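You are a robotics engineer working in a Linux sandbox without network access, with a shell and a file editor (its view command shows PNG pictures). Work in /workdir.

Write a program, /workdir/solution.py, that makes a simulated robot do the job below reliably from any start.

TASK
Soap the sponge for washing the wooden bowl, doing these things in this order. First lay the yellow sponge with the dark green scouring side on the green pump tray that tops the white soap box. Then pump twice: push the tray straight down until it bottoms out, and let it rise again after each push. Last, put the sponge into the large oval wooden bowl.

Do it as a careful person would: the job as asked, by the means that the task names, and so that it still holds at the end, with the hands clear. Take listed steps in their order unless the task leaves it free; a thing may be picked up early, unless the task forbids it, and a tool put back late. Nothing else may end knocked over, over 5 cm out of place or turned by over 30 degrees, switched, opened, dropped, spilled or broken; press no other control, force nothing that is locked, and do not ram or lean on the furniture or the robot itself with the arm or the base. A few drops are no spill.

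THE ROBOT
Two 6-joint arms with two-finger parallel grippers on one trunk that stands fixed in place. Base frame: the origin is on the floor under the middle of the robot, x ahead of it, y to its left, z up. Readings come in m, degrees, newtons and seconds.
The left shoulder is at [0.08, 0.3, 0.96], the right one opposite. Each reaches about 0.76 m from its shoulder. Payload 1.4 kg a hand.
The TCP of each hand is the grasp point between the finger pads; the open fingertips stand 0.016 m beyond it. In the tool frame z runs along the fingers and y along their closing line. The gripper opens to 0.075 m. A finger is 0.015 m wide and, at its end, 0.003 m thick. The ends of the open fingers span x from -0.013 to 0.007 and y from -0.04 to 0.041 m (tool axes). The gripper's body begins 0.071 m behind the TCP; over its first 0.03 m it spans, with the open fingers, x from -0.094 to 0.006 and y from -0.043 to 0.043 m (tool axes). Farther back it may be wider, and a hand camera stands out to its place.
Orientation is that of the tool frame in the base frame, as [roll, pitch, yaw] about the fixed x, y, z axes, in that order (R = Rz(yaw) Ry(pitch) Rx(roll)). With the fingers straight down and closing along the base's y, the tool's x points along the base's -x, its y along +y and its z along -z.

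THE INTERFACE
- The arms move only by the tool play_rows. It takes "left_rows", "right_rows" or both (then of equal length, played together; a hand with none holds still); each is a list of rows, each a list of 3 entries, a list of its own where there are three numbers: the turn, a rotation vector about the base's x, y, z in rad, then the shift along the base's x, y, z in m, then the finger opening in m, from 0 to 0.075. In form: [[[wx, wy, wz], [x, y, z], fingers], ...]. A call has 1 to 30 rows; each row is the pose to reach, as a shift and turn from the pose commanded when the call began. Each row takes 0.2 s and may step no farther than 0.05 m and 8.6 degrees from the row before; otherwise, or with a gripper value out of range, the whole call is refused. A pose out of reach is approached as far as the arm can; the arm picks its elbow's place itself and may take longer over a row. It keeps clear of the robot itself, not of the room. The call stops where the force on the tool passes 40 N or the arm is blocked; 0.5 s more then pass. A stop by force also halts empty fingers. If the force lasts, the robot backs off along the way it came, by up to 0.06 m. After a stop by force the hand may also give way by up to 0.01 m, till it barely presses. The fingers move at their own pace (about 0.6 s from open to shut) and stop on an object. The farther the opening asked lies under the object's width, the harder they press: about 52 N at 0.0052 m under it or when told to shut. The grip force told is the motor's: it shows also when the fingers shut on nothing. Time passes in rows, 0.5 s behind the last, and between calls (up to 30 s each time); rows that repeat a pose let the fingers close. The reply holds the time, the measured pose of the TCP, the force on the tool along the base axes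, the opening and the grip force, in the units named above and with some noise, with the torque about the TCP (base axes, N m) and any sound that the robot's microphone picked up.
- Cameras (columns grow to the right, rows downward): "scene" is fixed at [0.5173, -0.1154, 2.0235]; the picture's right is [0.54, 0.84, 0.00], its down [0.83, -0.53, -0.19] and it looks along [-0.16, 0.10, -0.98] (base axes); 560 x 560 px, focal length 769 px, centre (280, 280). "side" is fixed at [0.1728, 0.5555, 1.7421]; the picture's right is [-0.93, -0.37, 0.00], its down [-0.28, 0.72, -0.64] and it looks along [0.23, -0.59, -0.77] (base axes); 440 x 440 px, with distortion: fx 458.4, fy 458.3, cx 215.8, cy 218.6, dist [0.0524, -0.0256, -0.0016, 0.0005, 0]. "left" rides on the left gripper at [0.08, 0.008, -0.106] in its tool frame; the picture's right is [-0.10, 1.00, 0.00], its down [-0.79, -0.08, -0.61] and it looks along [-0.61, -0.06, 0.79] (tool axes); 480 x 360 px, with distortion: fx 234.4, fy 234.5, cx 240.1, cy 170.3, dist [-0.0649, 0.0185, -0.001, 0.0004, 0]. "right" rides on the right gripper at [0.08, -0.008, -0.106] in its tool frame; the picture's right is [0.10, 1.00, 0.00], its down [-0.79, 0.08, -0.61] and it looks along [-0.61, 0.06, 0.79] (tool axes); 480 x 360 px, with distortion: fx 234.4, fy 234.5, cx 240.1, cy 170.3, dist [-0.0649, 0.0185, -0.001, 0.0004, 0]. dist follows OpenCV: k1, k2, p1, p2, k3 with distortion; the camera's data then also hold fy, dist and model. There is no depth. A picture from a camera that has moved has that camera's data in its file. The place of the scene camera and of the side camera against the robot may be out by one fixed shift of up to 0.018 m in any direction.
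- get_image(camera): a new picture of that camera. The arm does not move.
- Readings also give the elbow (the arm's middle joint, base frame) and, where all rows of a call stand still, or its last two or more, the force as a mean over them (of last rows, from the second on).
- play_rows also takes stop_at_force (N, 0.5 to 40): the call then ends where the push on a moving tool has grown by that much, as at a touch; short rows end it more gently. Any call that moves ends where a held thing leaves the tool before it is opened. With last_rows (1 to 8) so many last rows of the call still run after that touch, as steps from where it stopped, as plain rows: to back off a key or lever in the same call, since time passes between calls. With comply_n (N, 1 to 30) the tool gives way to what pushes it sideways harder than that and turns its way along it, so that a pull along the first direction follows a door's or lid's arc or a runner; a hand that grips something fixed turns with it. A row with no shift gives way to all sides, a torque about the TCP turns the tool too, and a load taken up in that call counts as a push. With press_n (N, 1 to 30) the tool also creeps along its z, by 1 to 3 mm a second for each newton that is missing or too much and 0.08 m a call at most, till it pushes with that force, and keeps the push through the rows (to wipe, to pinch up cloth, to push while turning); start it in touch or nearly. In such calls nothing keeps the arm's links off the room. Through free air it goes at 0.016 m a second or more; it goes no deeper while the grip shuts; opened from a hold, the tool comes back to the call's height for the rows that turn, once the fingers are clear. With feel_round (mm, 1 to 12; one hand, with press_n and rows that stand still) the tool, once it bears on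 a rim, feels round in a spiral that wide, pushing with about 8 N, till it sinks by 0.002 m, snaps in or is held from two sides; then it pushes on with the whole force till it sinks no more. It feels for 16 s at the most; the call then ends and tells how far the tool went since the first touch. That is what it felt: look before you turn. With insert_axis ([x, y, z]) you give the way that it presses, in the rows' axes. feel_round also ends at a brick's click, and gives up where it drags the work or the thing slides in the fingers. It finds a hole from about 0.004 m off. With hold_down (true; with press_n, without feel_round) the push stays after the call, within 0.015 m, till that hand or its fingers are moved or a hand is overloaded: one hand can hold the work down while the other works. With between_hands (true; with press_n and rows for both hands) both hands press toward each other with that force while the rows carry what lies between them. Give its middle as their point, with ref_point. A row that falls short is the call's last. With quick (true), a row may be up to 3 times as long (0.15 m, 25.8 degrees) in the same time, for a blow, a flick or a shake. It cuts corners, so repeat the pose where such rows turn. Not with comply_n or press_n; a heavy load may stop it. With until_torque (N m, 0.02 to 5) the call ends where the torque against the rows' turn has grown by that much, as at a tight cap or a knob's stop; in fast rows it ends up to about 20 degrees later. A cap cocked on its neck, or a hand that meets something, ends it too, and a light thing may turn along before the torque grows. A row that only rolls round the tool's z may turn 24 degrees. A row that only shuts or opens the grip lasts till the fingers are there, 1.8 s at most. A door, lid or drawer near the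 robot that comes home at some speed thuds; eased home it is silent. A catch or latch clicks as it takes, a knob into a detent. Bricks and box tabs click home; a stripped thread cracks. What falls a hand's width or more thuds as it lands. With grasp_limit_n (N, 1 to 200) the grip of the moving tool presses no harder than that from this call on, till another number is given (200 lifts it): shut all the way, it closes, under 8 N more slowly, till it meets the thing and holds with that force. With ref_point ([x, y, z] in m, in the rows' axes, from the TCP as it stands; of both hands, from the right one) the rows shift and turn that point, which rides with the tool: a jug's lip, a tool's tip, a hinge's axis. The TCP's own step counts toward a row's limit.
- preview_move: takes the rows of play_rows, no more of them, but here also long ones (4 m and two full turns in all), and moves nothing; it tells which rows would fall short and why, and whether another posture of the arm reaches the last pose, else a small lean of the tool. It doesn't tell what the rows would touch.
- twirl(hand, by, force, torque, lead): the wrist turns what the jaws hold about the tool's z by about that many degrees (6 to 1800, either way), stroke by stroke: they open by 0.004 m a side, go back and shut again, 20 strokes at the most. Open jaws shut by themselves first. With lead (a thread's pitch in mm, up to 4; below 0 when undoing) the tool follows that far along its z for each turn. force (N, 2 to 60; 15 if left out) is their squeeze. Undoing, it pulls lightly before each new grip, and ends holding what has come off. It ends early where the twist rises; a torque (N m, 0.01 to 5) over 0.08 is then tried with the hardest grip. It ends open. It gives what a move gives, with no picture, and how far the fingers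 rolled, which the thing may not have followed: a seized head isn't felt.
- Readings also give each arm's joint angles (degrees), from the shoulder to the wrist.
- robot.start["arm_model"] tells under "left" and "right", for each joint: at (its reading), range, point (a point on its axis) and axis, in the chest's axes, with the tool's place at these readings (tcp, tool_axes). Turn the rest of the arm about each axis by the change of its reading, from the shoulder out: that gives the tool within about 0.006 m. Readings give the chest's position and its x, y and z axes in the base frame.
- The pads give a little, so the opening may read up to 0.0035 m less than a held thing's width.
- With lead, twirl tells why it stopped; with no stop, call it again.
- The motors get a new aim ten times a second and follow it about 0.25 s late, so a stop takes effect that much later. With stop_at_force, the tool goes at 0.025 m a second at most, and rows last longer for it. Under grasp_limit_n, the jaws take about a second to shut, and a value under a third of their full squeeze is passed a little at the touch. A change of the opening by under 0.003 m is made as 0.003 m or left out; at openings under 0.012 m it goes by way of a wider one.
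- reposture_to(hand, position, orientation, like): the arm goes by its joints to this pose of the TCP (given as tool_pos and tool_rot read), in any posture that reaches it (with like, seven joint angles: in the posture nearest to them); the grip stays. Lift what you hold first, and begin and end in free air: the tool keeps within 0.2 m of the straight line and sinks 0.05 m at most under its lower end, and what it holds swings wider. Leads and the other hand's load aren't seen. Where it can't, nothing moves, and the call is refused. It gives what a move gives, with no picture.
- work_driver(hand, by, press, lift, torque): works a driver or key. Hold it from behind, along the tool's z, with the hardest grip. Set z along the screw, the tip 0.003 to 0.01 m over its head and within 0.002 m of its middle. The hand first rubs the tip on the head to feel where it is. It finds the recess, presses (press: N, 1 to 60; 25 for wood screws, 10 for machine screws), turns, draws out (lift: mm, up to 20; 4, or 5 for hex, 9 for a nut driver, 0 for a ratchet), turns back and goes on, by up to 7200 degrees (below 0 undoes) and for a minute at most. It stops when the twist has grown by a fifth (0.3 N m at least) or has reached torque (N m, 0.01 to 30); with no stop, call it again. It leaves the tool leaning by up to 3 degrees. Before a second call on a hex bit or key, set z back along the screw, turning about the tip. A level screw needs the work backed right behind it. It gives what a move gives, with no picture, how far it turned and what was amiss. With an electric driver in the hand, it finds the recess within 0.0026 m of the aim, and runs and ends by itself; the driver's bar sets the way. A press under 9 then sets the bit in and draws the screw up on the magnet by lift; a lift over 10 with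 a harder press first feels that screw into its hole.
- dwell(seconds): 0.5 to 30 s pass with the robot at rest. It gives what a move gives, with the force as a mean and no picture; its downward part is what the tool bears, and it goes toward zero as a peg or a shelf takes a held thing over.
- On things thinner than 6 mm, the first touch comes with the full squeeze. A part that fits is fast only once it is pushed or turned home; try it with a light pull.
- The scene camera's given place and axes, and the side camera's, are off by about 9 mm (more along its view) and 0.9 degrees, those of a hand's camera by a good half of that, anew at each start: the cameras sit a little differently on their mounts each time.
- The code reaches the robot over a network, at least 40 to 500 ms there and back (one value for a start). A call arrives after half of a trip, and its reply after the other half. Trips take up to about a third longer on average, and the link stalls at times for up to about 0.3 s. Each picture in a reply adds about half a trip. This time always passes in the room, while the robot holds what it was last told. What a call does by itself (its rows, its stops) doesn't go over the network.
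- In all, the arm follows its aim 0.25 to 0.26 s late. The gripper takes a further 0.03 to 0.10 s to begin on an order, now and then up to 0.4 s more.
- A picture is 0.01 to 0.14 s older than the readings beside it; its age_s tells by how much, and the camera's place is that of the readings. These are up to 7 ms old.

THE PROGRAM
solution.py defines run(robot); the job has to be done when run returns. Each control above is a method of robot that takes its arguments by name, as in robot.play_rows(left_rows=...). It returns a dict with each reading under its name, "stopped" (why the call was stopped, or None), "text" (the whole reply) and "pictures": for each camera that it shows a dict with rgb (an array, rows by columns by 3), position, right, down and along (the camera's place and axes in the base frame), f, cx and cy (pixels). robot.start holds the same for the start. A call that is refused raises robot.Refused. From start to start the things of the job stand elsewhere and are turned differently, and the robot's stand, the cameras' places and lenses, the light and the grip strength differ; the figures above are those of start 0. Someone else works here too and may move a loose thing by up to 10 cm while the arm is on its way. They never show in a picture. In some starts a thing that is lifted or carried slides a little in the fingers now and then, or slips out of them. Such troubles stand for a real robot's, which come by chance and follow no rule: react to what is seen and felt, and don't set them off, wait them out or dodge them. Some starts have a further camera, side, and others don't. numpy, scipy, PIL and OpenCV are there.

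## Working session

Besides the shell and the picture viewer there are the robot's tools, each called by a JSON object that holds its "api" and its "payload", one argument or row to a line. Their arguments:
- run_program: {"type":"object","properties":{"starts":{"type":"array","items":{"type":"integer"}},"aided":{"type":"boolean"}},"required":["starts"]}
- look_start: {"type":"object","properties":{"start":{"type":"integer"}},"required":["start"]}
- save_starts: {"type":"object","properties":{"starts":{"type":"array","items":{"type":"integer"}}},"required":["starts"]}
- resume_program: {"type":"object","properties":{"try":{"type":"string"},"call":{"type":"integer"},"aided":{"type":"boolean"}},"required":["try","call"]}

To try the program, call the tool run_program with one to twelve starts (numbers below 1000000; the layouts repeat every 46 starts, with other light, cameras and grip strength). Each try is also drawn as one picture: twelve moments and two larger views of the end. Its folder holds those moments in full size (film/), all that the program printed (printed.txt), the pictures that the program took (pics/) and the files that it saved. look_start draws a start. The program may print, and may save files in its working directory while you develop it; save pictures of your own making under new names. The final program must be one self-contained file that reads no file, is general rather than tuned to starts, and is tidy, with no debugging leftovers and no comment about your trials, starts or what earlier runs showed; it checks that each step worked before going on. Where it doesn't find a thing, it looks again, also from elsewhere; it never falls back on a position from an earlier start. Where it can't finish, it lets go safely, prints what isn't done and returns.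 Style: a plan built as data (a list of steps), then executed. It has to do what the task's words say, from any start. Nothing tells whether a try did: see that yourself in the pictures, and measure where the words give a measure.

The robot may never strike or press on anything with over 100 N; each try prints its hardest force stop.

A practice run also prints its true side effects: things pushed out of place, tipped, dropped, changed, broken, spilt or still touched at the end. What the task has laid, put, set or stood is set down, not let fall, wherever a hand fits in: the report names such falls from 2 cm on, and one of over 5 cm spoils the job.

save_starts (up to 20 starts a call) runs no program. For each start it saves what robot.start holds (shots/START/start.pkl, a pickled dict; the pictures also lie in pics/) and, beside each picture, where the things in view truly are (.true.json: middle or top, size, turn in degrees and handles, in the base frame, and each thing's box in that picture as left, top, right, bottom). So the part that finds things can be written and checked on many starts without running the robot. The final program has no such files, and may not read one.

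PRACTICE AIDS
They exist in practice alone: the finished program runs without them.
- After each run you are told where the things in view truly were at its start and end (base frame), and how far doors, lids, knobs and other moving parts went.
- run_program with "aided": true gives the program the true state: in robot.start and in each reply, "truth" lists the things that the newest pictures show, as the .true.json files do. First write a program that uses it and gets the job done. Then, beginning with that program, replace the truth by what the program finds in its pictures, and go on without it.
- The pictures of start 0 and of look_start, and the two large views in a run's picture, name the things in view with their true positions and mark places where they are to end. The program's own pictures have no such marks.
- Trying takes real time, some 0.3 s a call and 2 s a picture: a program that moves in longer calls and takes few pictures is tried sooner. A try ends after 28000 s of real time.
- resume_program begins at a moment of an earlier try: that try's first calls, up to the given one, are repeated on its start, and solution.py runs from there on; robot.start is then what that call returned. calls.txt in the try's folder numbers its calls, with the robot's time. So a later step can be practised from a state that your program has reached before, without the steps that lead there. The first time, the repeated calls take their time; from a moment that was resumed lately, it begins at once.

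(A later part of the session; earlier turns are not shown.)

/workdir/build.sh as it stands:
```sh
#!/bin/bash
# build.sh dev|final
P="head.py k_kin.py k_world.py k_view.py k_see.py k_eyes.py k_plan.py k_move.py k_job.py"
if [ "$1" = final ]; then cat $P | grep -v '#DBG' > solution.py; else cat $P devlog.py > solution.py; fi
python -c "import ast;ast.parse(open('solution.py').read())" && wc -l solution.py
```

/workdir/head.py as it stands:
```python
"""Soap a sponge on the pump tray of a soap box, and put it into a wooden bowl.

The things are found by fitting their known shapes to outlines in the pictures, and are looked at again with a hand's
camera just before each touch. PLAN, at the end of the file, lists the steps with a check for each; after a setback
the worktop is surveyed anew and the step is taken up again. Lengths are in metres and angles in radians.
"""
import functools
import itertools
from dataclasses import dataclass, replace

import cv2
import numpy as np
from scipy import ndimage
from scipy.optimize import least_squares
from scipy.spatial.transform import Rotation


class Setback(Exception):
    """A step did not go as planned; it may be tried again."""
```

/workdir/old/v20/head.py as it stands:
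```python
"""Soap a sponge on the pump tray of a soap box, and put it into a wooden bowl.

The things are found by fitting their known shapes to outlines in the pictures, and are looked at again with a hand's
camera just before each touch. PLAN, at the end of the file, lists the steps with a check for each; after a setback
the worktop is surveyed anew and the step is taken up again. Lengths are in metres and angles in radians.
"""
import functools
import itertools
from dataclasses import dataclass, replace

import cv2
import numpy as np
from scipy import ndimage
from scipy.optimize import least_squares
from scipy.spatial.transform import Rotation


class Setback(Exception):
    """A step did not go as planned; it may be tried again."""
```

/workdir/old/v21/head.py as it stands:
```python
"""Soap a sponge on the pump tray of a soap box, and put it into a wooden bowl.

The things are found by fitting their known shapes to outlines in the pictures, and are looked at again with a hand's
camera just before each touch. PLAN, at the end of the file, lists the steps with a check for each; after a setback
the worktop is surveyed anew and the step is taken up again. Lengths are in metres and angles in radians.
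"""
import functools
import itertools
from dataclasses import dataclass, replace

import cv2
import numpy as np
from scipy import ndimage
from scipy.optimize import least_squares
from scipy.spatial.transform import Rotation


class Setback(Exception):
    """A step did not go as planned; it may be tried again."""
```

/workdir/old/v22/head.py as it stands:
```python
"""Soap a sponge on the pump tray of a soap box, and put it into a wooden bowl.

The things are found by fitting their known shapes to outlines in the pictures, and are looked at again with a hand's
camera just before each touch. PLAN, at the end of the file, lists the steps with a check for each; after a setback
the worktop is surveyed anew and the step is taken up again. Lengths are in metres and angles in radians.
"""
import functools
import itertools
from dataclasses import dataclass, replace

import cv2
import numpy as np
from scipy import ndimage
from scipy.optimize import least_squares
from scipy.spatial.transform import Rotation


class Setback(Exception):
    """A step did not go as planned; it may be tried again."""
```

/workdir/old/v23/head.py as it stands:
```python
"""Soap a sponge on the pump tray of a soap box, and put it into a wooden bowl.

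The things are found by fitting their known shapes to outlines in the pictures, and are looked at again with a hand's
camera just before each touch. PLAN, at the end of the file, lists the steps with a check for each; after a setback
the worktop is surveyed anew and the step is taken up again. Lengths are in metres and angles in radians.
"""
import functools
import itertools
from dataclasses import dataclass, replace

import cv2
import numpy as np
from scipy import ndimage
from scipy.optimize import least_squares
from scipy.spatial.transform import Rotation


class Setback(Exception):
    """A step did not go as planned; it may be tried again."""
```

View /workdir/view/a.png

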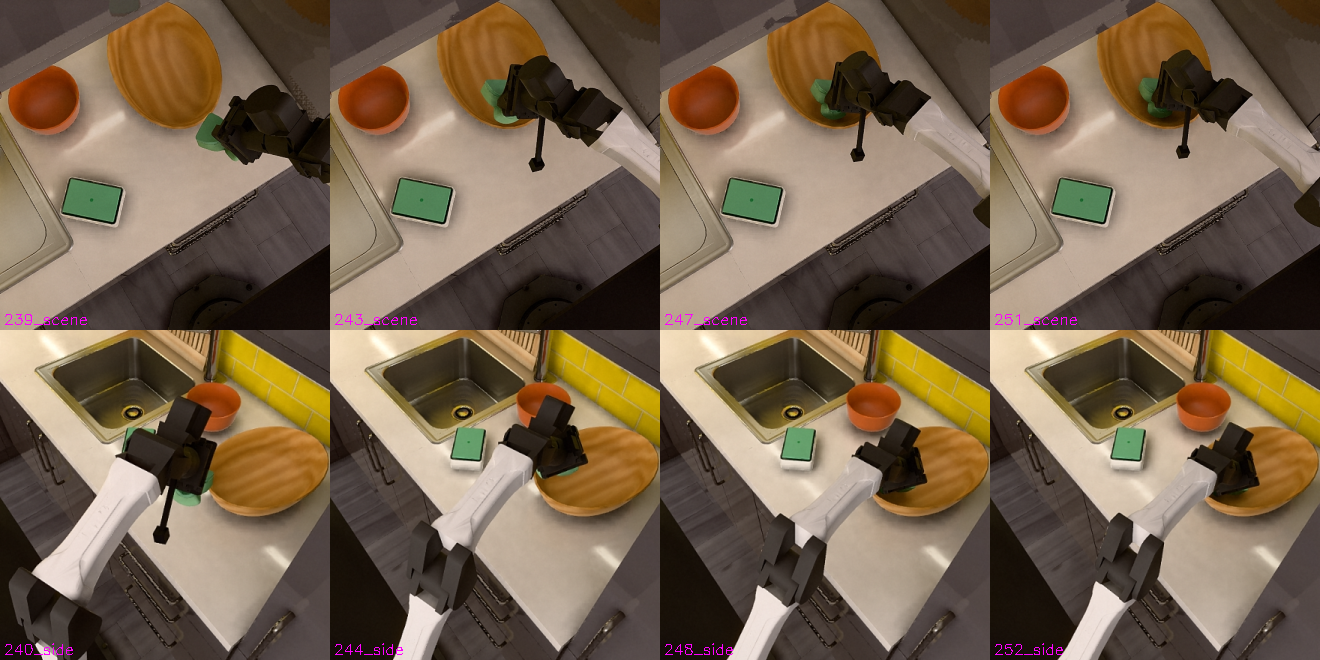

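```bash
cd /workdir && export OMP_NUM_THREADS=1 && ./build.sh dev && cat bowlrep.py retreat.py && python bowlrep.py '03[456]_*' '040_*' 2>&1 | cut -c1-220 | tail -45
```

```text
1826 solution.py
import glob,pickle,sys,re,numpy as np
np.set_printoptions(precision=0,suppress=True)
for d in sorted(sum([glob.glob(f'runs/{p}') for p in sys.argv[1:]],[])):
    try: L=pickle.load(open(d+'/log.pkl','rb'));tr=open(d+'/trace.txt').read().split('\n')
    except Exception: continue
    def th(i,n):
        while True:
            t=[t for t in L[i][2].get('truth',[]) if t['name']==n]
            if t: return t[0]
            i-=1
    ks=[k for k,l in enumerate(tr) if l.startswith('bowl [')]
    if not ks or 'truth' not in L[0][2]: continue
    k=ks[-1];rel=[l for l in tr[k:] if ' release ' in l]
    if not rel: continue
    i=int(rel[0].split()[0]);v=int([l for l in tr[:k] if ' vantage ' in l][-1].split()[0]);e=len(L)-1
    B='wooden dough bowl';b0,b1,b2=th(v,B),th(i,B),th(e,B);s1,s2=th(i,'sponge'),th(e,'sponge')
    mv=lambda a,b:'%2.0fmm %3.0f°'%(1000*np.linalg.norm(np.subtract(a['centre'],b['centre'])),(b['yaw']-a['yaw']+180)%360-180)
    m=re.match(r'bowl \[(.*?)\] drop (\S+) (\[.*?\]) .* (\[.*?\])$',tr[k])
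    print(d[5:],rel[0].split()[2],'cost',m[1],'pred',m[2],'drop %.0f'%(1000*(s1['centre'][2]-s2['centre'][2])),'endz %.0f top %.0f'%(1000*s2['centre'][2]-910,1000*s2['top_z']-910),'| bowl in',mv(b0,b1),'out',mv(b1,b2),m[3],m[4])
import glob,pickle,sys,numpy as np
np.set_printoptions(precision=0,suppress=True)
R=[]
for d in sorted(sum([glob.glob(f'runs/{p}') for p in sys.argv[1:]],[])):
    try: L=pickle.load(open(d+'/log.pkl','rb'));tr=open(d+'/trace.txt').read().split('\n')
    except Exception: continue
    def sp(i):
        while True:
            t=[t for t in L[i][2].get('truth',[]) if t['name']=='sponge']
            if t: return np.array(t[0]['centre'])
            i-=1
    for k,l in enumerate(tr[:-1]):
        if ' release ' in l and ' glance sponge ' in tr[k+1] and 'bowl' not in [x for x in tr[:k] if x[:4] in ('bowl','seat','fetc')][-1]:
            i=int(l.split()[0])+1;j=next(int(x.split()[0]) for x in tr[k+1:] if ' saw ' in x)
            R.append((d[5:],i,(sp(i)-sp(i-1))*1000,(sp(j)-sp(i))*1000))
a=np.array([np.linalg.norm(r[3]) for r in R]);print(len(a),'moved >1.5:',(a>1.5).sum(),'>4:',(a>4).sum())
b=np.array([np.linalg.norm(r[2][:2]) for r in R]);print('sideways at release',np.percentile(b,[50,75,90,98]),'drop',np.percentile([-r[2][2] for r in R],[0,10,50,90,100]))
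for r in R:
    if np.linalg.norm(r[3])>2.5: print(*r)
034_start80 r cost 12. pred 16 drop 19 endz 47 top 82 | bowl in  4mm   4° out  5mm   0° [10. 54. 35. 45. 10. 17.] [-0.004  0.07   0.998]
034_start83 r cost 6.2 pred 8 drop 7 endz 16 top 32 | bowl in  0mm   0° out  0mm   0° [18. 56. 33. 47.  1. 16.] [0.084 0.213 0.973]
034_start88 r cost 4. pred 6 drop 3 endz 36 top 60 | bowl in  0mm   0° out  0mm   0° [13. 53. 35. 54.  5. -1.] [-0.269 -0.129  0.954]
034_start89 r cost 0.6 pred 6 drop 0 endz 37 top 61 | bowl in  0mm   0° out  0mm   0° [  3.  18.  88.  48.  -7. -20.] [-0.385 -0.003  0.923]
034_start90 r cost 9. pred 18 drop 2 endz 59 top 107 | bowl in  0mm   0° out  0mm   0° [-1. 53. 41. 27.  9.  9.] [ 0.98   0.036 -0.197]
034_start91 r cost 7.9 pred 17 drop 1 endz 59 top 107 | bowl in  0mm   0° out  0mm   0° [ 2. 53. 40. 30.  1.  1.] [-0.99  -0.006  0.142]
034_start92 r cost 6.6 pred 3 drop 0 endz 49 top 86 | bowl in  0mm   0° out  4mm   2° [13. 54. 38. 41.  4. 43.] [-0.363  0.401  0.841]
034_start93 r cost 11. pred 21 drop 0 endz 59 top 107 | bowl in  0mm   0° out  0mm   0° [14. 51. 43. 29. 14.  9.] [-0.999  0.024  0.045]
034_start94 r cost 11.2 pred 21 drop 0 endz 59 top 107 | bowl in  0mm   0° out  0mm   0° [ 9. 50. 45. 25.  3.  6.] [ 1.    -0.016  0.014]
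034_start95 r cost 0.7 pred 5 drop 3 endz 35 top 58 | bowl in  0mm   0° out  0mm   0° [  3.  41.  54.  59. -13. -22.] [-0.545 -0.013  0.838]
034_start96 r cost 0.9 pred 6 drop -1 endz 33 top 53 | bowl in  0mm   0° out  0mm   0° [11. 50. 44. 46. -1.  4.] [ 0.072 -0.014  0.997]
035_start100 r cost 14.3 pred 16 drop 15 endz 43 top 74 | bowl in  0mm   0° out  1mm   1° [10. 57. 35. 34.  5. 40.] [-0.014  0.451  0.893]
035_start101 r cost 0.7 pred 6 drop 1 endz 40 top 69 | bowl in  0mm   0° out  0mm   0° [  8.  41.  51.  69.  -4. -21.] [0.388 0.05  0.92 ]
035_start102 r cost 7.3 pred 17 drop 29 endz 32 top 51 | bowl in  0mm   0° out  0mm   0° [ 3. 50. 43. 31. -2. -0.] [0.981 0.003 0.194]
035_start103 r cost 11.1 pred 21 drop 1 endz 59 top 107 | bowl in  0mm   0° out  0mm   0° [15. 45. 56. 22. 16. 13.] [ 0.999 -0.017  0.033]
035_start104 r cost 21.8 pred 31 drop 5 endz 59 top 107 | bowl in  0mm   0° out  1mm   1° [ 8. 64. 31. 10.  5. -1.] [-0.994 -0.012 -0.107]
035_start105 r cost 7.6 pred 6 drop 7 endz 39 top 67 | bowl in  0mm   0° out  0mm   0° [ 6. 57. 30. 52. -7. 32.] [-0.348  0.392  0.851]
035_start81 r cost 5.1 pred 6 drop 10 endz 41 top 71 | bowl in  0mm   0° out  2mm   2° [  3.  53.  34.  50.  -1. -11.] [-0.223 -0.095  0.97 ]
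035_start83 r cost 8.1 pred 17 drop 1 endz 59 top 107 | bowl in  0mm   0° out  0mm   0° [25. 49. 47. 30. 33. 21.] [-0.991  0.009  0.133]
035_start95 r cost 0.7 pred 6 drop 5 endz 33 top 54 | bowl in  0mm   0° out  0mm   0° [  5.  46.  44.  66. -11. -21.] [-0.361 -0.003  0.932]
035_start97 r cost 9.9 pred 17 drop 0 endz 59 top 107 | bowl in  0mm   0° out  0mm   0° [11. 60. 34. 20. -0.  2.] [-0.99   0.002 -0.139]
035_start98 r cost 13.9 pred 21 drop 1 endz 59 top 107 | bowl in  0mm   0° out  0mm   0° [13. 61. 30. 24. 15. 10.] [-0.987 -0.061 -0.146]
035_start99 r cost 9.9 pred 19 drop 1 endz 59 top 107 | bowl in  0mm   0° out  0mm   0° [10. 58. 34. 26. -6. -2.] [ 0.974 -0.034 -0.225]
036_start106 r cost 21.1 pred 30 drop 23 endz 42 top 72 | bowl in  0mm   0° out  5mm   5° [20. 54. 34. 52. 22. 46.] [-0.068  0.302  0.951]
036_start107 r cost 8.8 pred 18 drop 1 endz 59 top 107 | bowl in  0mm   0° out  0mm   0° [ -0.  51.  44.  25. -16. -10.] [-0.987  0.044 -0.152]
036_start108 r cost 9.5 pred 18 drop 0 endz 59 top 107 | bowl in  0mm   0° out  1mm   1° [  5.  57.  38.  21. -11.  -6.] [-0.994  0.06  -0.092]
036_start109 r cost 2.3 pred 4 drop 9 endz 39 top 66 | bowl in  0mm   0° out  0mm   0° [ -0.  51.  37.  58.  -5. -17.] [-0.12  -0.091  0.989]
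036_start110 r cost 14.8 pred 24 drop 0 endz 59 top 107 | bowl in  0mm   0° out  0mm   0° [20. 39. 74. -0. 17. 14.] [-0.998 -0.058  0.04 ]
036_start111 r cost 5. pred 6 drop 6 endz 38 top 64 | bowl in  0mm   0° out  0mm   0° [ 3. 54. 34. 53.  4. 17.] [-0.367  0.141  0.92 ]
036_start112 r cost 0.8 pred 6 drop 5 endz 39 top 65 | bowl in  0mm   0° out  0mm   0° [10. 29. 70. 51. -0.  8.] [ 0.565 -0.013  0.825]
036_start113 r cost 8.1 pred 17 drop 1 endz 60 top 107 | bowl in  0mm   0° out  0mm   0° [-0. 52. 44. 24. -2. -0.] [-1.     0.001 -0.013]
036_start114 r cost 19.9 pred 29 drop -1 endz 59 top 107 | bowl in  0mm   0° out  2mm  -1° [ 3. 64. 29. 12.  6. -0.] [-0.998  0.048 -0.05 ]
036_start115 r cost 9.9 pred 10 drop 10 endz 37 top 63 | bowl in  0mm   0° out  0mm   0° [  7.  60.  30.  40.  13. -13.] [-0.13  -0.313  0.941]
036_start116 r cost 0.4 pred 6 drop -1 endz 38 top 64 | bowl in  0mm   0° out  0mm   0° [ 7. 49. 49. 41. -5. -8.] [0.38  0.01  0.925]
036_start117 r cost 0.4 pred 5 drop 2 endz 32 top 52 | bowl in  0mm   0° out  0mm   0° [ 8. 30. 74. 43.  3. -3.] [-0.339 -0.001  0.941]
040_start110 r cost 15.1 pred 25 drop 33 endz 28 top 44 | bowl in  0mm   0° out  0mm   0° [20. 39. 71.  3. 20. 10.] [-0.999  0.009  0.047]
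040_start201 r cost 2. pred 2 drop 13 endz 37 top 62 | bowl in  0mm   0° out  0mm   0° [ -2.  49.  42.  54. -12. -27.] [-0.269 -0.123  0.955]
040_start208 r cost 0.4 pred 6 drop -1 endz 35 top 59 | bowl in  0mm   0° out  0mm   0° [ 8. 49. 46. 45. -9. -4.] [0.209 0.055 0.976]
040_start224 r cost 14.5 pred 23 drop 1 endz 59 top 107 | bowl in  0mm   0° out  0mm   0° [10. 62. 32. 16.  6.  3.] [ 1.    -0.002 -0.007]
```

{"api": "run_program", "payload": {
  "starts": [244,238],
  "aided": true
}}

```text
start 244: the program ran to its end; ended at 254 s after 159 calls; force stops 0; side effects: none; picture: runs/042_start244/film.png
truly, at the start (base frame, m): sponge middle [0.467, -0.037, 0.926]; washing-up soap caddy middle [0.542, 0.137, 0.93], turned 46.0 degrees; soap caddy tray middle [0.542, 0.137, 0.954], slid to -0.0 (shut 0.0, open 0.008); wooden dough bowl middle [0.72, -0.164, 0.962], turned -8.0 degrees; linen top drawer middle [0.603, -0.106, 0.755], slid to 0.0 (shut 0.0, open 0.43); sink cupboard right door middle [0.409, 0.351, 0.512], turned to 0.0 degrees (shut 0.0, open 105.0)
truly, at the end (base frame, m): sponge middle [0.644, -0.133, 0.956]; washing-up soap caddy middle [0.542, 0.137, 0.93], turned 46.0 degrees; soap caddy tray middle [0.542, 0.137, 0.954], slid to -0.0 (shut 0.0, open 0.008); wooden dough bowl middle [0.705, -0.162, 0.962], turned -3.0 degrees
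truly, parts that move: soap caddy tray slides from 0 (shut) to 8 (open) mm: -0 at the start, -0 to 8 on the way, -0 at the end; linen top drawer slides from 0 (shut) to 430 (open) mm: 0 at the start, 0 to 0 on the way, 0 at the end; sink cupboard right door turns from 0 (shut) to 105 (open) degrees: 0 at the start, 0 to 0 on the way, 0 at the end; linen middle drawer slides from 0 (shut) to 430 (open) mm: 0 at the start, 0 to 0 on the way, 0 at the end; kitchen tap lever turns from 0 (shut) to 48 (open) degrees: -0 at the start, -0 to -0 on the way, -0 at the end; second splashback socket switch turns from -7 (shut) to 7 (open) degrees: 7 at the start, 7 to 7 on the way, 7 at the end; splashback socket switch turns from -7 (shut) to 7 (open) degrees: -7 at the start, -7 to -7 on the way, -7 at the end
Done: the sponge is soaped and lies in the bowl.
tray peaks [8.0, 8.0, 2.4]

start 238: the program ran to its end; ended at 220 s after 131 calls; force stops 0; side effects: none; picture: runs/042_start238/film.png
truly, at the start (base frame, m): sponge middle [0.421, -0.05, 0.926]; washing-up soap caddy middle [0.543, 0.074, 0.93], turned 61.0 degrees; soap caddy tray middle [0.543, 0.074, 0.954], slid to -0.0 (shut 0.0, open 0.008); wooden dough bowl middle [0.766, -0.192, 0.962], turned -171.0 degrees; linen top drawer middle [0.603, -0.106, 0.755], slid to 0.0 (shut 0.0, open 0.43); sink cupboard right door middle [0.409, 0.351, 0.512], turned to 0.0 degrees (shut 0.0, open 105.0)
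truly, at the end (base frame, m): sponge middle [0.682, -0.194, 0.953]; washing-up soap caddy middle [0.543, 0.074, 0.93], turned 61.0 degrees; soap caddy tray middle [0.543, 0.074, 0.954], slid to -0.0 (shut 0.0, open 0.008); wooden dough bowl middle [0.754, -0.193, 0.962], turned -168.0 degrees
truly, parts that move: soap caddy tray slides from 0 (shut) to 8 (open) mm: -0 at the start, -0 to 8 on the way, -0 at the end; linen top drawer slides from 0 (shut) to 430 (open) mm: 0 at the start, 0 to 0 on the way, 0 at the end; sink cupboard right door turns from 0 (shut) to 105 (open) degrees: 0 at the start, 0 to 0 on the way, 0 at the end; splashback socket switch turns from -7 (shut) to 7 (open) degrees: -7 at the start, -7 to -7 on the way, -7 at the end; second splashback socket switch turns from -7 (shut) to 7 (open) degrees: 7 at the start, 7 to 7 on the way, 7 at the end
Done: the sponge is soaped and lies in the bowl.
tray peaks [8.0, 8.0, 2.2]
```

```bash
cd /workdir && ls && wc -l head.py k_*.py && cat build.sh
```

```text
an1.py
bowlfit.py
bowlrep.py
bowltab.py
bowlw.py
build.sh
burnt.py
burntrep.py
callno.py
chroma.py
closetest.py
cols.py
dat.py
data
devlog.py
dottest.py
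drift.py
dump.py
ed.py
ends.py
equiv.py
fartest.py
glancetest.py
harvest.py
head.py
hookfeat.py
hooktest.py
k_aided.py
k_eyes.py
k_job.py
k_kin.py
k_move.py
k_plan.py
k_see.py
k_view.py
k_world.py
kin.py
lay.py
lib0.py
mont.py
moves.py
off224.py
old
padcol.py
picks.py
pics
pics.py
plan2.py
plantest.py
plantest2.py
pm.py
pumpdrift.py
pumptest.py
rect.py
replay.py
retreat.py
rimgap.py
runs
seeshow.py
seetest.py
shape.py
shots
show.py
solution.py
start0
stats.py
study.py
study2.py
study3.py
summ.py
survrep.py
survtest.py
t.py
tail.py
tile.py
tipfit.py
tipref.pkl
tips.py
tiptest.py
tt.py
vanttest.py
view
   19 head.py
   34 k_aided.py
  198 k_eyes.py
  425 k_job.py
   70 k_kin.py
  183 k_move.py
  246 k_plan.py
  273 k_see.py
  157 k_view.py
  190 k_world.py
 1795 total
#!/bin/bash
# build.sh dev|final
P="head.py k_kin.py k_world.py k_view.py k_see.py k_eyes.py k_plan.py k_move.py k_job.py"
if [ "$1" = final ]; then cat $P | grep -v '#DBG' > solution.py; else cat $P devlog.py > solution.py; fi
python -c "import ast;ast.parse(open('solution.py').read())" && wc -l solution.py
```

```bash
cd /workdir && cat k_job.py
```

```text
# ---------------------------------------------------------------- the job
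PARKED = np.radians([0, -38, 110, 85, 0, 0])
# Poses to survey from, for the left hand: place, heading and tilt in degrees.
LOOKOUTS = [([0.23, 0.205, 1.17], -25, 38), ([0.33, 0.11, 1.12], -28, 28), ([0.43, 0.21, 1.16], -8, 44)]
RELAY_COST = 7.0  # for setting the sponge down on the way and taking it anew
MOVED = 0.035  # a sponge that is seen so far from where it was needs a new plan
# The sponge gives more than the tray travels: a push has bottomed out at this depth, or sooner by so much a newton.
BOTTOM_DEPTH, DEPTH_PER_NEWTON = 0.035, 0.0012


class Job:
    """The steps of the job, and what is known of their outcome."""

    def __init__(self, robot):
        link, self.room = Link(robot), Room()
        self.arms = {hand: Arm(link, self.room, hand) for hand in HANDS}
        self.eyes = Eyes(link, self.arms, self.room)
        self.oriented = self.in_bowl = False
        self.strokes = 0

    @property
    def carrier(self):
        return next((arm for arm in self.arms.values() if arm.held is not None), None)

    def park(self, arm):
        if np.abs(arm.joints - PARKED).max() > 0.15:
            arm.go(PARKED)

    def travel(self, arm, tool, gap=None):
        self.park(self.arms[HANDS[arm.hand == "left"]])
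        arm.go(self.room.joints_for(arm.hand, tool)[0], gap)

    def look_from(self, arm, near, points, reaches, steep=0.6):
        """Go where the hand's camera sees most of the points, within the least of these distances that allows it."""
        for reach in reaches:
            tool, share = vantage(self.room, arm.hand, near, arm.held, self.eyes.mount[arm.hand], points, reach, steep)
            if share > 0.57:
                break
        self.travel(arm, tool)

    def look_out(self, arm, place, heading, tilt):
        """Go to a pose for surveying. A held sponge stays low over the worktop, and the hand off the furniture."""
        room, side = self.room, SIDE[arm.hand]
        place = np.array(place) * [1, side, 1]
        if arm.held is not None:
            place = np.array([max(place[0], room.front + 0.02), place[1] - 0.06, 1.09])
        if place[0] > 0.28:
            place[1] = max(place[1], room.right_end() + 0.14)
        q = room.joints_for(arm.hand, Pose(place, tool_axes(np.radians(heading) * side, np.radians(tilt))))[0]
        if room.clearance(arm.hand, q, OPEN, arm.held)[1].min() > -0.005:
            arm.go(q, OPEN if arm.held is None else None)

    def rise(self, arm):
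        """Lift a hand that is low over the worktop straight up."""
        tool = arm.tool
        if tool.pos[2] < WORKTOP + 0.09 and (self.room.bowl is None or bowl_reach(self.room.bowl.local(tool.pos)) > 1):
            arm.line(tool.shifted(UP * max(WORKTOP + 0.06 - tool.pos[2], 0.04)), 0.02)

    # -- handling the sponge
    def spot_sponge(self, arm):
        """Look for the sponge with a hand that is poised over it, if need be from elsewhere; tells how far it lies
        from where it was. The hand comes back unless the sponge has been moved."""
        try:
            return self.eyes.close_up("sponge", arm.hand)
        except Setback:
            poised = arm.tool
        above = poised.shifted(0.025 * UP)
        self.look_from(arm, above, self.room.sponge.carry(SHAPES["sponge"][::20]), [0.08], steep=0.8)
        print("  elsewhere", (1000 * (arm.tool.pos - poised.pos)).round(), np.degrees(angle_between(arm.tool.rot, poised.rot)).round()) #DBG
        moved = self.eyes.close_up("sponge", arm.hand)
        if moved < MOVED:
            self.travel(arm, above)
            arm.move(poised, 0.003)
        return moved

    def aim(self, arm, grasp):
        """Lead the open fingertips to either side of the sponge; tells whether the grasp still suits how it lies."""
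        room, expected, drift, doubted = self.room, self.room.sponge, np.zeros(3), False
        height = HOVER if sees_end_only(grasp) else 0.036
        self.travel(arm, over(expected, grasp, HOVER), OPEN)
        for look in range(6):
            confirmed = self.spot_sponge(arm) < 0.008 and doubted
            moved, turned = np.linalg.norm(room.sponge.pos - expected.pos), angle_between(room.sponge.rot, expected.rot)
            if moved > MOVED or turned > 0.3:
                return False
            poised, across = over(room.sponge.shifted(drift), grasp, height), room.sponge.rot[:, 1]
            if not (arm.reaches(poised) and arm.reaches(room.sponge @ grasp)):
                return False
            off, askew = np.abs((arm.tool.pos - poised.pos) @ room.sponge.rot), angle_between(arm.tool.rot, poised.rot)
            print("  off", (off * 1000).round(), np.degrees(angle_between(arm.tool.rot, poised.rot)).round()) #DBG
            if np.all(off < [0.01, 0.003 + 0.0005 * look, 0.01]) and askew < 0.06 + 0.015 * look:
                for stage in np.arange(height - 0.016, 0.015, -0.012):
                    arm.move(over(room.sponge.shifted(drift), grasp, stage), 0.004)
                shift = self.eyes.glance("sponge", arm.hand)
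                doubted = shift is None
                if confirmed or not doubted:
                    drift = drift if doubted else across * (across @ shift)
                    poised = over(room.sponge.shifted(drift), grasp, height)
                    print("  lateral %.1f" % (1000 * across @ (arm.tool.pos - poised.pos))) #DBG
                    if abs(across @ (arm.tool.pos - poised.pos)) < 0.003 + 0.0003 * look:
                        break
            arm.move(poised)
        room.sponge = room.sponge.shifted(drift)
        return True

    def pick(self, arm, grasp):
        """The sponge bulges when it is pinched, so it is lifted off before the full squeeze."""
        if not self.aim(arm, grasp):
            return False
        arm.move(self.room.sponge @ grasp, 0.003)
        arm.link.robot.before(arm, self.room.sponge @ grasp) #DBG
        arm.grip(TOUCH)
        held = arm.tool.inverted() @ self.room.sponge
        arm.link.robot.before(arm, self.room.sponge @ grasp) #DBG
        arm.line(arm.tool.shifted(0.014 * UP))
        arm.grip(PINCH)
        if arm.holding() and arm["grip_force"] < 6:
            arm.link.robot.before(arm, self.room.sponge @ grasp) #DBG
            arm.grip(PINCH - 0.008)
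        arm.held = Pose(held.pos * [1, 0, 1], held.rot)
        arm.link.robot.hold("gripped", arm) #DBG
        arm.check(None)
        lifted = arm.tool.shifted(0.03 * UP)
        if arm.line(lifted) and arm.holding():
            arm.line(lifted)
        arm.check(None)
        arm.link.robot.hold("lifted", arm) #DBG
        return True

    def lower(self, arm, pose):
        """The sponge stops just short of its seat, because the lightest push would work the pump."""
        grasp = arm.held.inverted()
        self.travel(arm, over(pose, grasp, 0.035))
        arm.sink((pose @ grasp).shifted(0.009 * UP), 0.005)

    def release(self, arm):
        arm.link.robot.hold("release", arm) #DBG
        arm.held = None
        arm.grip(OPEN)

    def draw_off(self, arm):
        """Take the open fingers away from the sponge in short legs, keeping them centred on it."""
        sponge, tool = self.room.sponge, arm.tool
        across, out = sponge.rot[:, 1], way_out(tool, sponge)
        for height in (0.0, 0.008, 0.016, 0.024, 0.033, 0.045, HOVER):
            shift = self.eyes.glance("sponge", arm.hand) if height in (0.0, 0.016) else None
            if shift is not None:
                tool = tool.shifted(across * (across @ (sponge.pos + shift - tool.pos - 0.012 * tool.rot[:, 2])))
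            arm.line(tool.shifted(height * out), 0.004)
            print("  leg %.0f: out %.0f side %.1f" % (1000 * height, 1000 * out @ (arm.tool.pos - tool.pos), 1000 * across @ (arm.tool.pos - tool.pos))) #DBG

    def leave(self, arm, seat):
        """A fingertip can catch the sponge's edge and lift it. If it shows there, or looks too near, it is put back."""
        room, misread = self.room, self.room.misread[arm.hand]
        seat = seat.shifted(((arm.tool @ arm.held).pos - seat.pos) * [1, 1, 0])
        self.release(arm)
        tool = arm.tool
        for attempt in range(3):
            room.sponge, room.misread[arm.hand] = seat, misread
            if attempt:
                arm.move(tool, 0.003)
            self.draw_off(arm)
            if attempt < 2 and self.eyes.sees_sponge_caught(arm.hand):
                continue
            self.eyes.close_up("sponge", arm.hand)
            if room.misread[arm.hand].pos[2] < misread.pos[2] + 0.014:
                break

    def set_down(self, arm, seats, seat_cost):
        choice = laying(self.room, arm, seats, seat_cost)
        if choice is None:
            raise Setback("there is no free place for the sponge")
        seat, pose = choice
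        self.lower(arm, pose)
        self.leave(arm, seat)

    def put_aside(self, arm):
        seats = worktop_seats(self.room)
        self.set_down(arm, seats, 10 * np.linalg.norm(seats.pos - arm.tool.pos, axis=1))

    def fetch(self, goal):
        """Take the sponge with a grasp that suits the goal's costs, by way of a place on the worktop if need be."""
        room = self.room
        if all(np.isinf(goal[hand].min()) for hand in HANDS):
            raise Setback("the sponge's next place lies out of reach")
        for _ in range(6):
            if afloat(room.sponge, room.box):
                raise Setback("the sponge or the soap box has been moved")
            start = {hand: access(room, hand, room.sponge) + GRASP_COST for hand in HANDS}
            direct = {hand: start[hand] + goal[hand] for hand in HANDS}
            seats = worktop_seats(room)
            there = {hand: access(room, hand, seats) for hand in HANDS}
            onward = np.min([np.min(there[hand] + GRASP_COST + goal[hand], 1) for hand in HANDS], 0)
            relay = {hand: start[hand] + aslant(there[hand]) + onward[:, None] + RELAY_COST for hand in HANDS}
            taker, helper = (min(HANDS, key=lambda hand: cost[hand].min(initial=np.inf)) for cost in (direct, relay))
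            print("fetch", taker, direct[taker].min().round(1), np.degrees(np.arccos(-GRASPS.rot[direct[taker].argmin(), 2, 2])).round(), GRASPS.pos[direct[taker].argmin(), 0], "relay", helper, relay[helper].min(initial=np.inf).round(1)) #DBG
            if relay[helper].min(initial=np.inf) < direct[taker].min():
                if self.pick(self.arms[helper], GRASPS[relay[helper].min(0).argmin()]):
                    self.set_down(self.arms[helper], seats, onward)
            elif np.isinf(direct[taker].min()):
                self.draw_nearer()
            elif self.pick(self.arms[taker], GRASPS[direct[taker].argmin()]):
                return self.arms[taker]
        raise Setback("no grasp on the sponge was found")

    def draw_nearer(self):
        """Hook the fingertips behind a sponge that no hand can take as it lies, and pull it over the worktop."""
        room = self.room
        cost, hand, hook, pull = cheapest(sweep(room, hand, quarter) for hand in HANDS for quarter in range(4))
        print("sweep", cost, hand, pull, np.degrees(np.arccos(-(room.sponge @ hook).rot[2, 2]))) #DBG
        if np.isinf(cost):
            raise Setback("the sponge lies out of reach")
        arm = self.arms[hand]
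        self.travel(arm, (room.sponge @ hook).shifted(HOVER * UP + 0.5 * pull), SHUT)
        if self.spot_sponge(arm) < MOVED:
            tool = room.sponge @ hook
            arm.move(tool.shifted(0.026 * UP), 0.004)
            arm.move(tool, 0.003)
            arm.link.robot.get_image(camera=hand) #DBG
            arm.move(tool.shifted(pull), 0.01)
            arm.link.robot.get_image(camera=hand) #DBG
            room.sponge = room.sponge.shifted(0.9 * pull)
            arm.line(arm.tool.shifted(HOVER * UP))
            self.eyes.close_up("sponge", hand)

    def bowl_goal(self):
        """For each hand and grasp, the cost of putting the sponge into the bowl."""
        return {hand: bowl_release(self.room, hand, HOLDS)[1][HOLD_OF] for hand in HANDS}

    # -- the steps
    def find_things(self):
        """Survey the worktop, from one lookout after another until all things have been seen."""
        carrier, missing = self.carrier, {"sponge", "box", "bowl"}
        for lookout in LOOKOUTS:
            for arm in [carrier] if carrier else sorted(self.arms.values(), key=lambda a: -a.tool.pos[0]):
                self.rise(arm)
                self.look_out(arm, *lookout)
            missing &= self.eyes.survey(with_sponge=carrier is None)
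            if not missing:
                self.oriented = True
                return
        raise Setback("not to be seen: the " + " and the ".join(sorted(missing)))

    def lay_on_tray(self):
        """Lay the sponge on the tray, turned so that it can be taken on to the bowl."""
        room = self.room
        seats, askew = tray_seats(room)
        bowl_goal = self.bowl_goal()
        onward = np.min([access(room, hand, seats) + GRASP_COST + bowl_goal[hand] for hand in HANDS], (0, 2))
        askew = askew + np.minimum(onward - min(onward.min(), 99), RELAY_COST)
        tray_goal = {hand: np.min(aslant(access(room, hand, seats)) + askew[:, None], 0) for hand in HANDS}
        arm = self.carrier or self.fetch(tray_goal)

        def best_seat():
            choice = laying(room, arm, tray_seats(room)[0], askew)
            if choice is None:
                self.put_aside(arm)
                raise Setback("the tray cannot be reached with this grasp")
            return choice

        for look in range(3):
            self.look_from(arm, best_seat()[1] @ arm.held.inverted(), room.box.carry(TRAY_FACE), [0.1, 0.13, 0.16])
            arm.link.robot.hold("vantage", arm) #DBG
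            confirmed = self.eyes.close_up("box", arm.hand) < 0.015 and look > 0
            seat, pose = best_seat()
            self.lower(arm, pose)
            if confirmed or self.eyes.glance("box", arm.hand) is not None:
                return self.leave(arm, seat)
            arm.check(arm.line(arm.tool.shifted(0.04 * UP)))

    def pump(self):
        """One stroke through the sponge. It counts if soap came, and if the sponge has stayed on the tray."""
        room = self.room
        if self.carrier or not room.sponge_on_tray():
            return self.lay_on_tray()
        if not self.eyes.soaped:
            self.strokes = 0
        expected = room.sponge
        _, hand, tool = cheapest(press(room, hand, self.arms[hand].tool) for hand in HANDS)
        arm = self.arms[hand]
        aside = 0.04 * UP + 0.015 * level_unit((tool @ self.eyes.mount[hand]).pos - tool.pos)
        self.travel(arm, tool.shifted(aside), SHUT)
        self.spot_sponge(arm)
        if not room.sponge_on_tray():
            raise Setback("the sponge or the soap box has been moved")
        tool = tool.shifted(room.sponge.pos - expected.pos)
        arm.move(tool.shifted(0.012 * UP), 0.003)
        arm.play(arm.reading[None], rest=2)
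        idle, poised = arm["wrist_force"][2], arm.ordered
        stopped = arm.line(tool.shifted(-0.032 * UP), 0.008, rest=3)
        for _ in range(10):
            depth, force = tool.pos[2] - arm.tool.pos[2], arm["wrist_force"][2] - idle
            print("  push %s tilt %.0f: %.1f mm %.1f N" % (hand, np.degrees(np.arccos(-tool.rot[2, 2])), depth * 1000, force), arm.link.robot.tray()) #DBG
            if stopped or depth + DEPTH_PER_NEWTON * force > BOTTOM_DEPTH:
                break
            stopped = arm.line(Pose(tool.pos * [1, 1, 0] + (arm.tool.pos[2] - 0.012) * UP, tool.rot), 0.006, rest=3)
        self.strokes += depth > 0.012
        if stopped:
            arm.line(arm.tool.shifted(0.04 * UP))
        else:
            arm.retrace(poised.shifted(0.015 * UP))
        arm.move(tool.shifted(aside), 0.008)
        if self.eyes.close_up("sponge", hand) > 0.03:
            self.strokes -= depth > 0.012

    def near_rim(self, arm):
        """The point of the bowl's rim that faces an arm, and the level direction from the arm to the bowl."""
        bowl = self.room.bowl
        out = level_unit(bowl.pos - arm_base(arm.hand))
        return bowl.pos - out / bowl_reach(out @ bowl.rot) + BOWL[2] * UP, out

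    def dip_into_bowl(self, arm, tool, away, sure):
        """Bring the sponge over the rim, down, and to rest; tells whether the bowl kept its place all the while."""
        path = arm.way_to(self.room.joints_for(arm.hand, tool.shifted(0.4 * away))[0])
        high = (arm.tool_at(path) @ arm.held).pos[:, 2] > WORKTOP + BOWL[2] + 0.035
        rest = tool.shifted(-0.005 * hangs(tool @ arm.held) * UP)
        for move, goal in ((arm.go, path[np.flatnonzero(high).max(initial=0)]), (arm.go, path[-1]), (arm.set_on, rest)):
            move(goal)
            if not (sure or self.eyes.bowl_has_stayed()):
                return False
        return True

    def leave_in_bowl(self, arm, away):
        """Let go, draw back, and feel with the fingers whether the sponge has come along; if so, put it back."""
        tool, held = arm.tool, arm.held
        self.room.sponge = tool @ held
        for attempt in range(1, 4):
            self.release(arm)
            arm.line(tool.shifted(0.01 * UP))
            arm.line(tool.shifted(away))
            arm.grip(PINCH)
            print("  left", away, arm["finger_gap"], arm["grip_force"]) #DBG
            if not arm.holding():
                return
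            arm.held = held
            arm.set_on(tool.shifted(0.15 * attempt * away))
        raise Setback("the sponge does not come off the fingers")

    def put_in_bowl(self):
        """Set the sponge down inside the bowl, and look in after it."""
        room = self.room
        if not self.carrier and bowl_reach(room.bowl.local(room.sponge.pos)) < 0.9:
            self.in_bowl = True
            return
        arm = self.carrier or self.fetch(self.bowl_goal())
        for look in range(3):
            rim, out = self.near_rim(arm)
            facing = Pose(rim - 0.12 * out, tool_axes(heading_of(out), np.radians(30)))
            self.look_from(arm, facing, room.bowl.carry(SHAPES["bowl"][::5]), [0.1])
            arm.link.robot.hold("vantage", arm) #DBG
            confirmed = self.eyes.close_up("bowl", arm.hand, *self.eyes.fixed) < 0.025 and look > 0
            tools, cost = bowl_release(room, arm.hand, arm.held[None], breed=60)
            print("bowl", cost.round(1), "drop %.0f" % (1000 * bowl_settling(room.bowl.inverted() @ tools[0] @ arm.held)[0]), np.degrees(room.joints_for(arm.hand, tools[0])[0]).round(), (tools[0] @ arm.held).pos, (tools[0] @ arm.held).rot[2]) #DBG
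            if np.isinf(cost[0]):
                self.put_aside(arm)
                raise Setback("the bowl cannot be reached with this grasp")
            way_back, away = arm.joints, bowl_exit(room, arm.hand, tools[0])
            if self.dip_into_bowl(arm, tools[0], away, confirmed):
                break
        else:
            raise Setback("the bowl does not stay where it is")
        self.leave_in_bowl(arm, away)
        arm.go(way_back)
        sideways = Pose(rim + 0.05 * UP, tool_axes(heading_of(out), 1.0, 0.0, np.pi / 2 * SIDE[arm.hand]))
        self.look_from(arm, sideways, room.sponge.carry(SHAPES["sponge"][::20]), [0.08], steep=0.95)
        self.in_bowl = self.eyes.sees_sponge_in_bowl(arm.hand)
        if not self.in_bowl:
            raise Setback("the sponge is not to be seen in the bowl")

    def clear_hands(self):
        for arm in sorted(self.arms.values(), key=lambda a: -a.tool.pos[0]):
            self.rise(arm)
            self.park(arm)

    def hands_clear(self):
        return all(np.abs(arm.joints - PARKED).max() <= 0.15 for arm in self.arms.values())

    # -- running the plan
    def carry_out(self, name, act, done):
        """Work at one step until its check holds; tells whether it came to that."""
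        for _ in range(8):
            try:
                if not self.oriented:
                    self.find_things()
                if not done(self):
                    act(self)
            except (Setback, ValueError, cv2.error) as setback:  # the last two: an outline too poor to be fitted
                print(f"{name}: {setback}")
                self.oriented = False
            if self.oriented and done(self):
                return True
        return False

    def give_up(self):
        """Set the sponge down if it is in a hand, and take the hands away."""
        for action in (lambda: self.carrier and self.put_aside(self.carrier), self.clear_hands):
            try:
                action()
            except Setback as setback:
                print(setback)


# Each step: what it is, how it is done, and how to tell that it worked.
PLAN = [
    ("find the sponge, the soap box and the bowl", Job.find_things, lambda job: job.oriented),
    ("lay the sponge on the tray", Job.lay_on_tray, lambda job: not job.carrier and job.room.sponge_on_tray()),
    ("pump the first time", Job.pump, lambda job: job.strokes >= 1 and job.eyes.soaped),
    ("pump the second time", Job.pump, lambda job: job.strokes >= 2),
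    ("put the sponge into the bowl", Job.put_in_bowl, lambda job: job.in_bowl),
    ("take the hands clear", Job.clear_hands, Job.hands_clear),
]


def run(robot):
    job = Job(robot)
    for number, step in enumerate(PLAN):
        robot.mark(step[0]) #DBG
        if not job.carry_out(*step):
            job.give_up()
            undone = PLAN[number:-1] if job.hands_clear() else PLAN[number:]
            print("Not done:", "; ".join(name for name, _, _ in undone) or "nothing")
            return
    print("Done: the sponge is soaped and lies in the bowl.")
```

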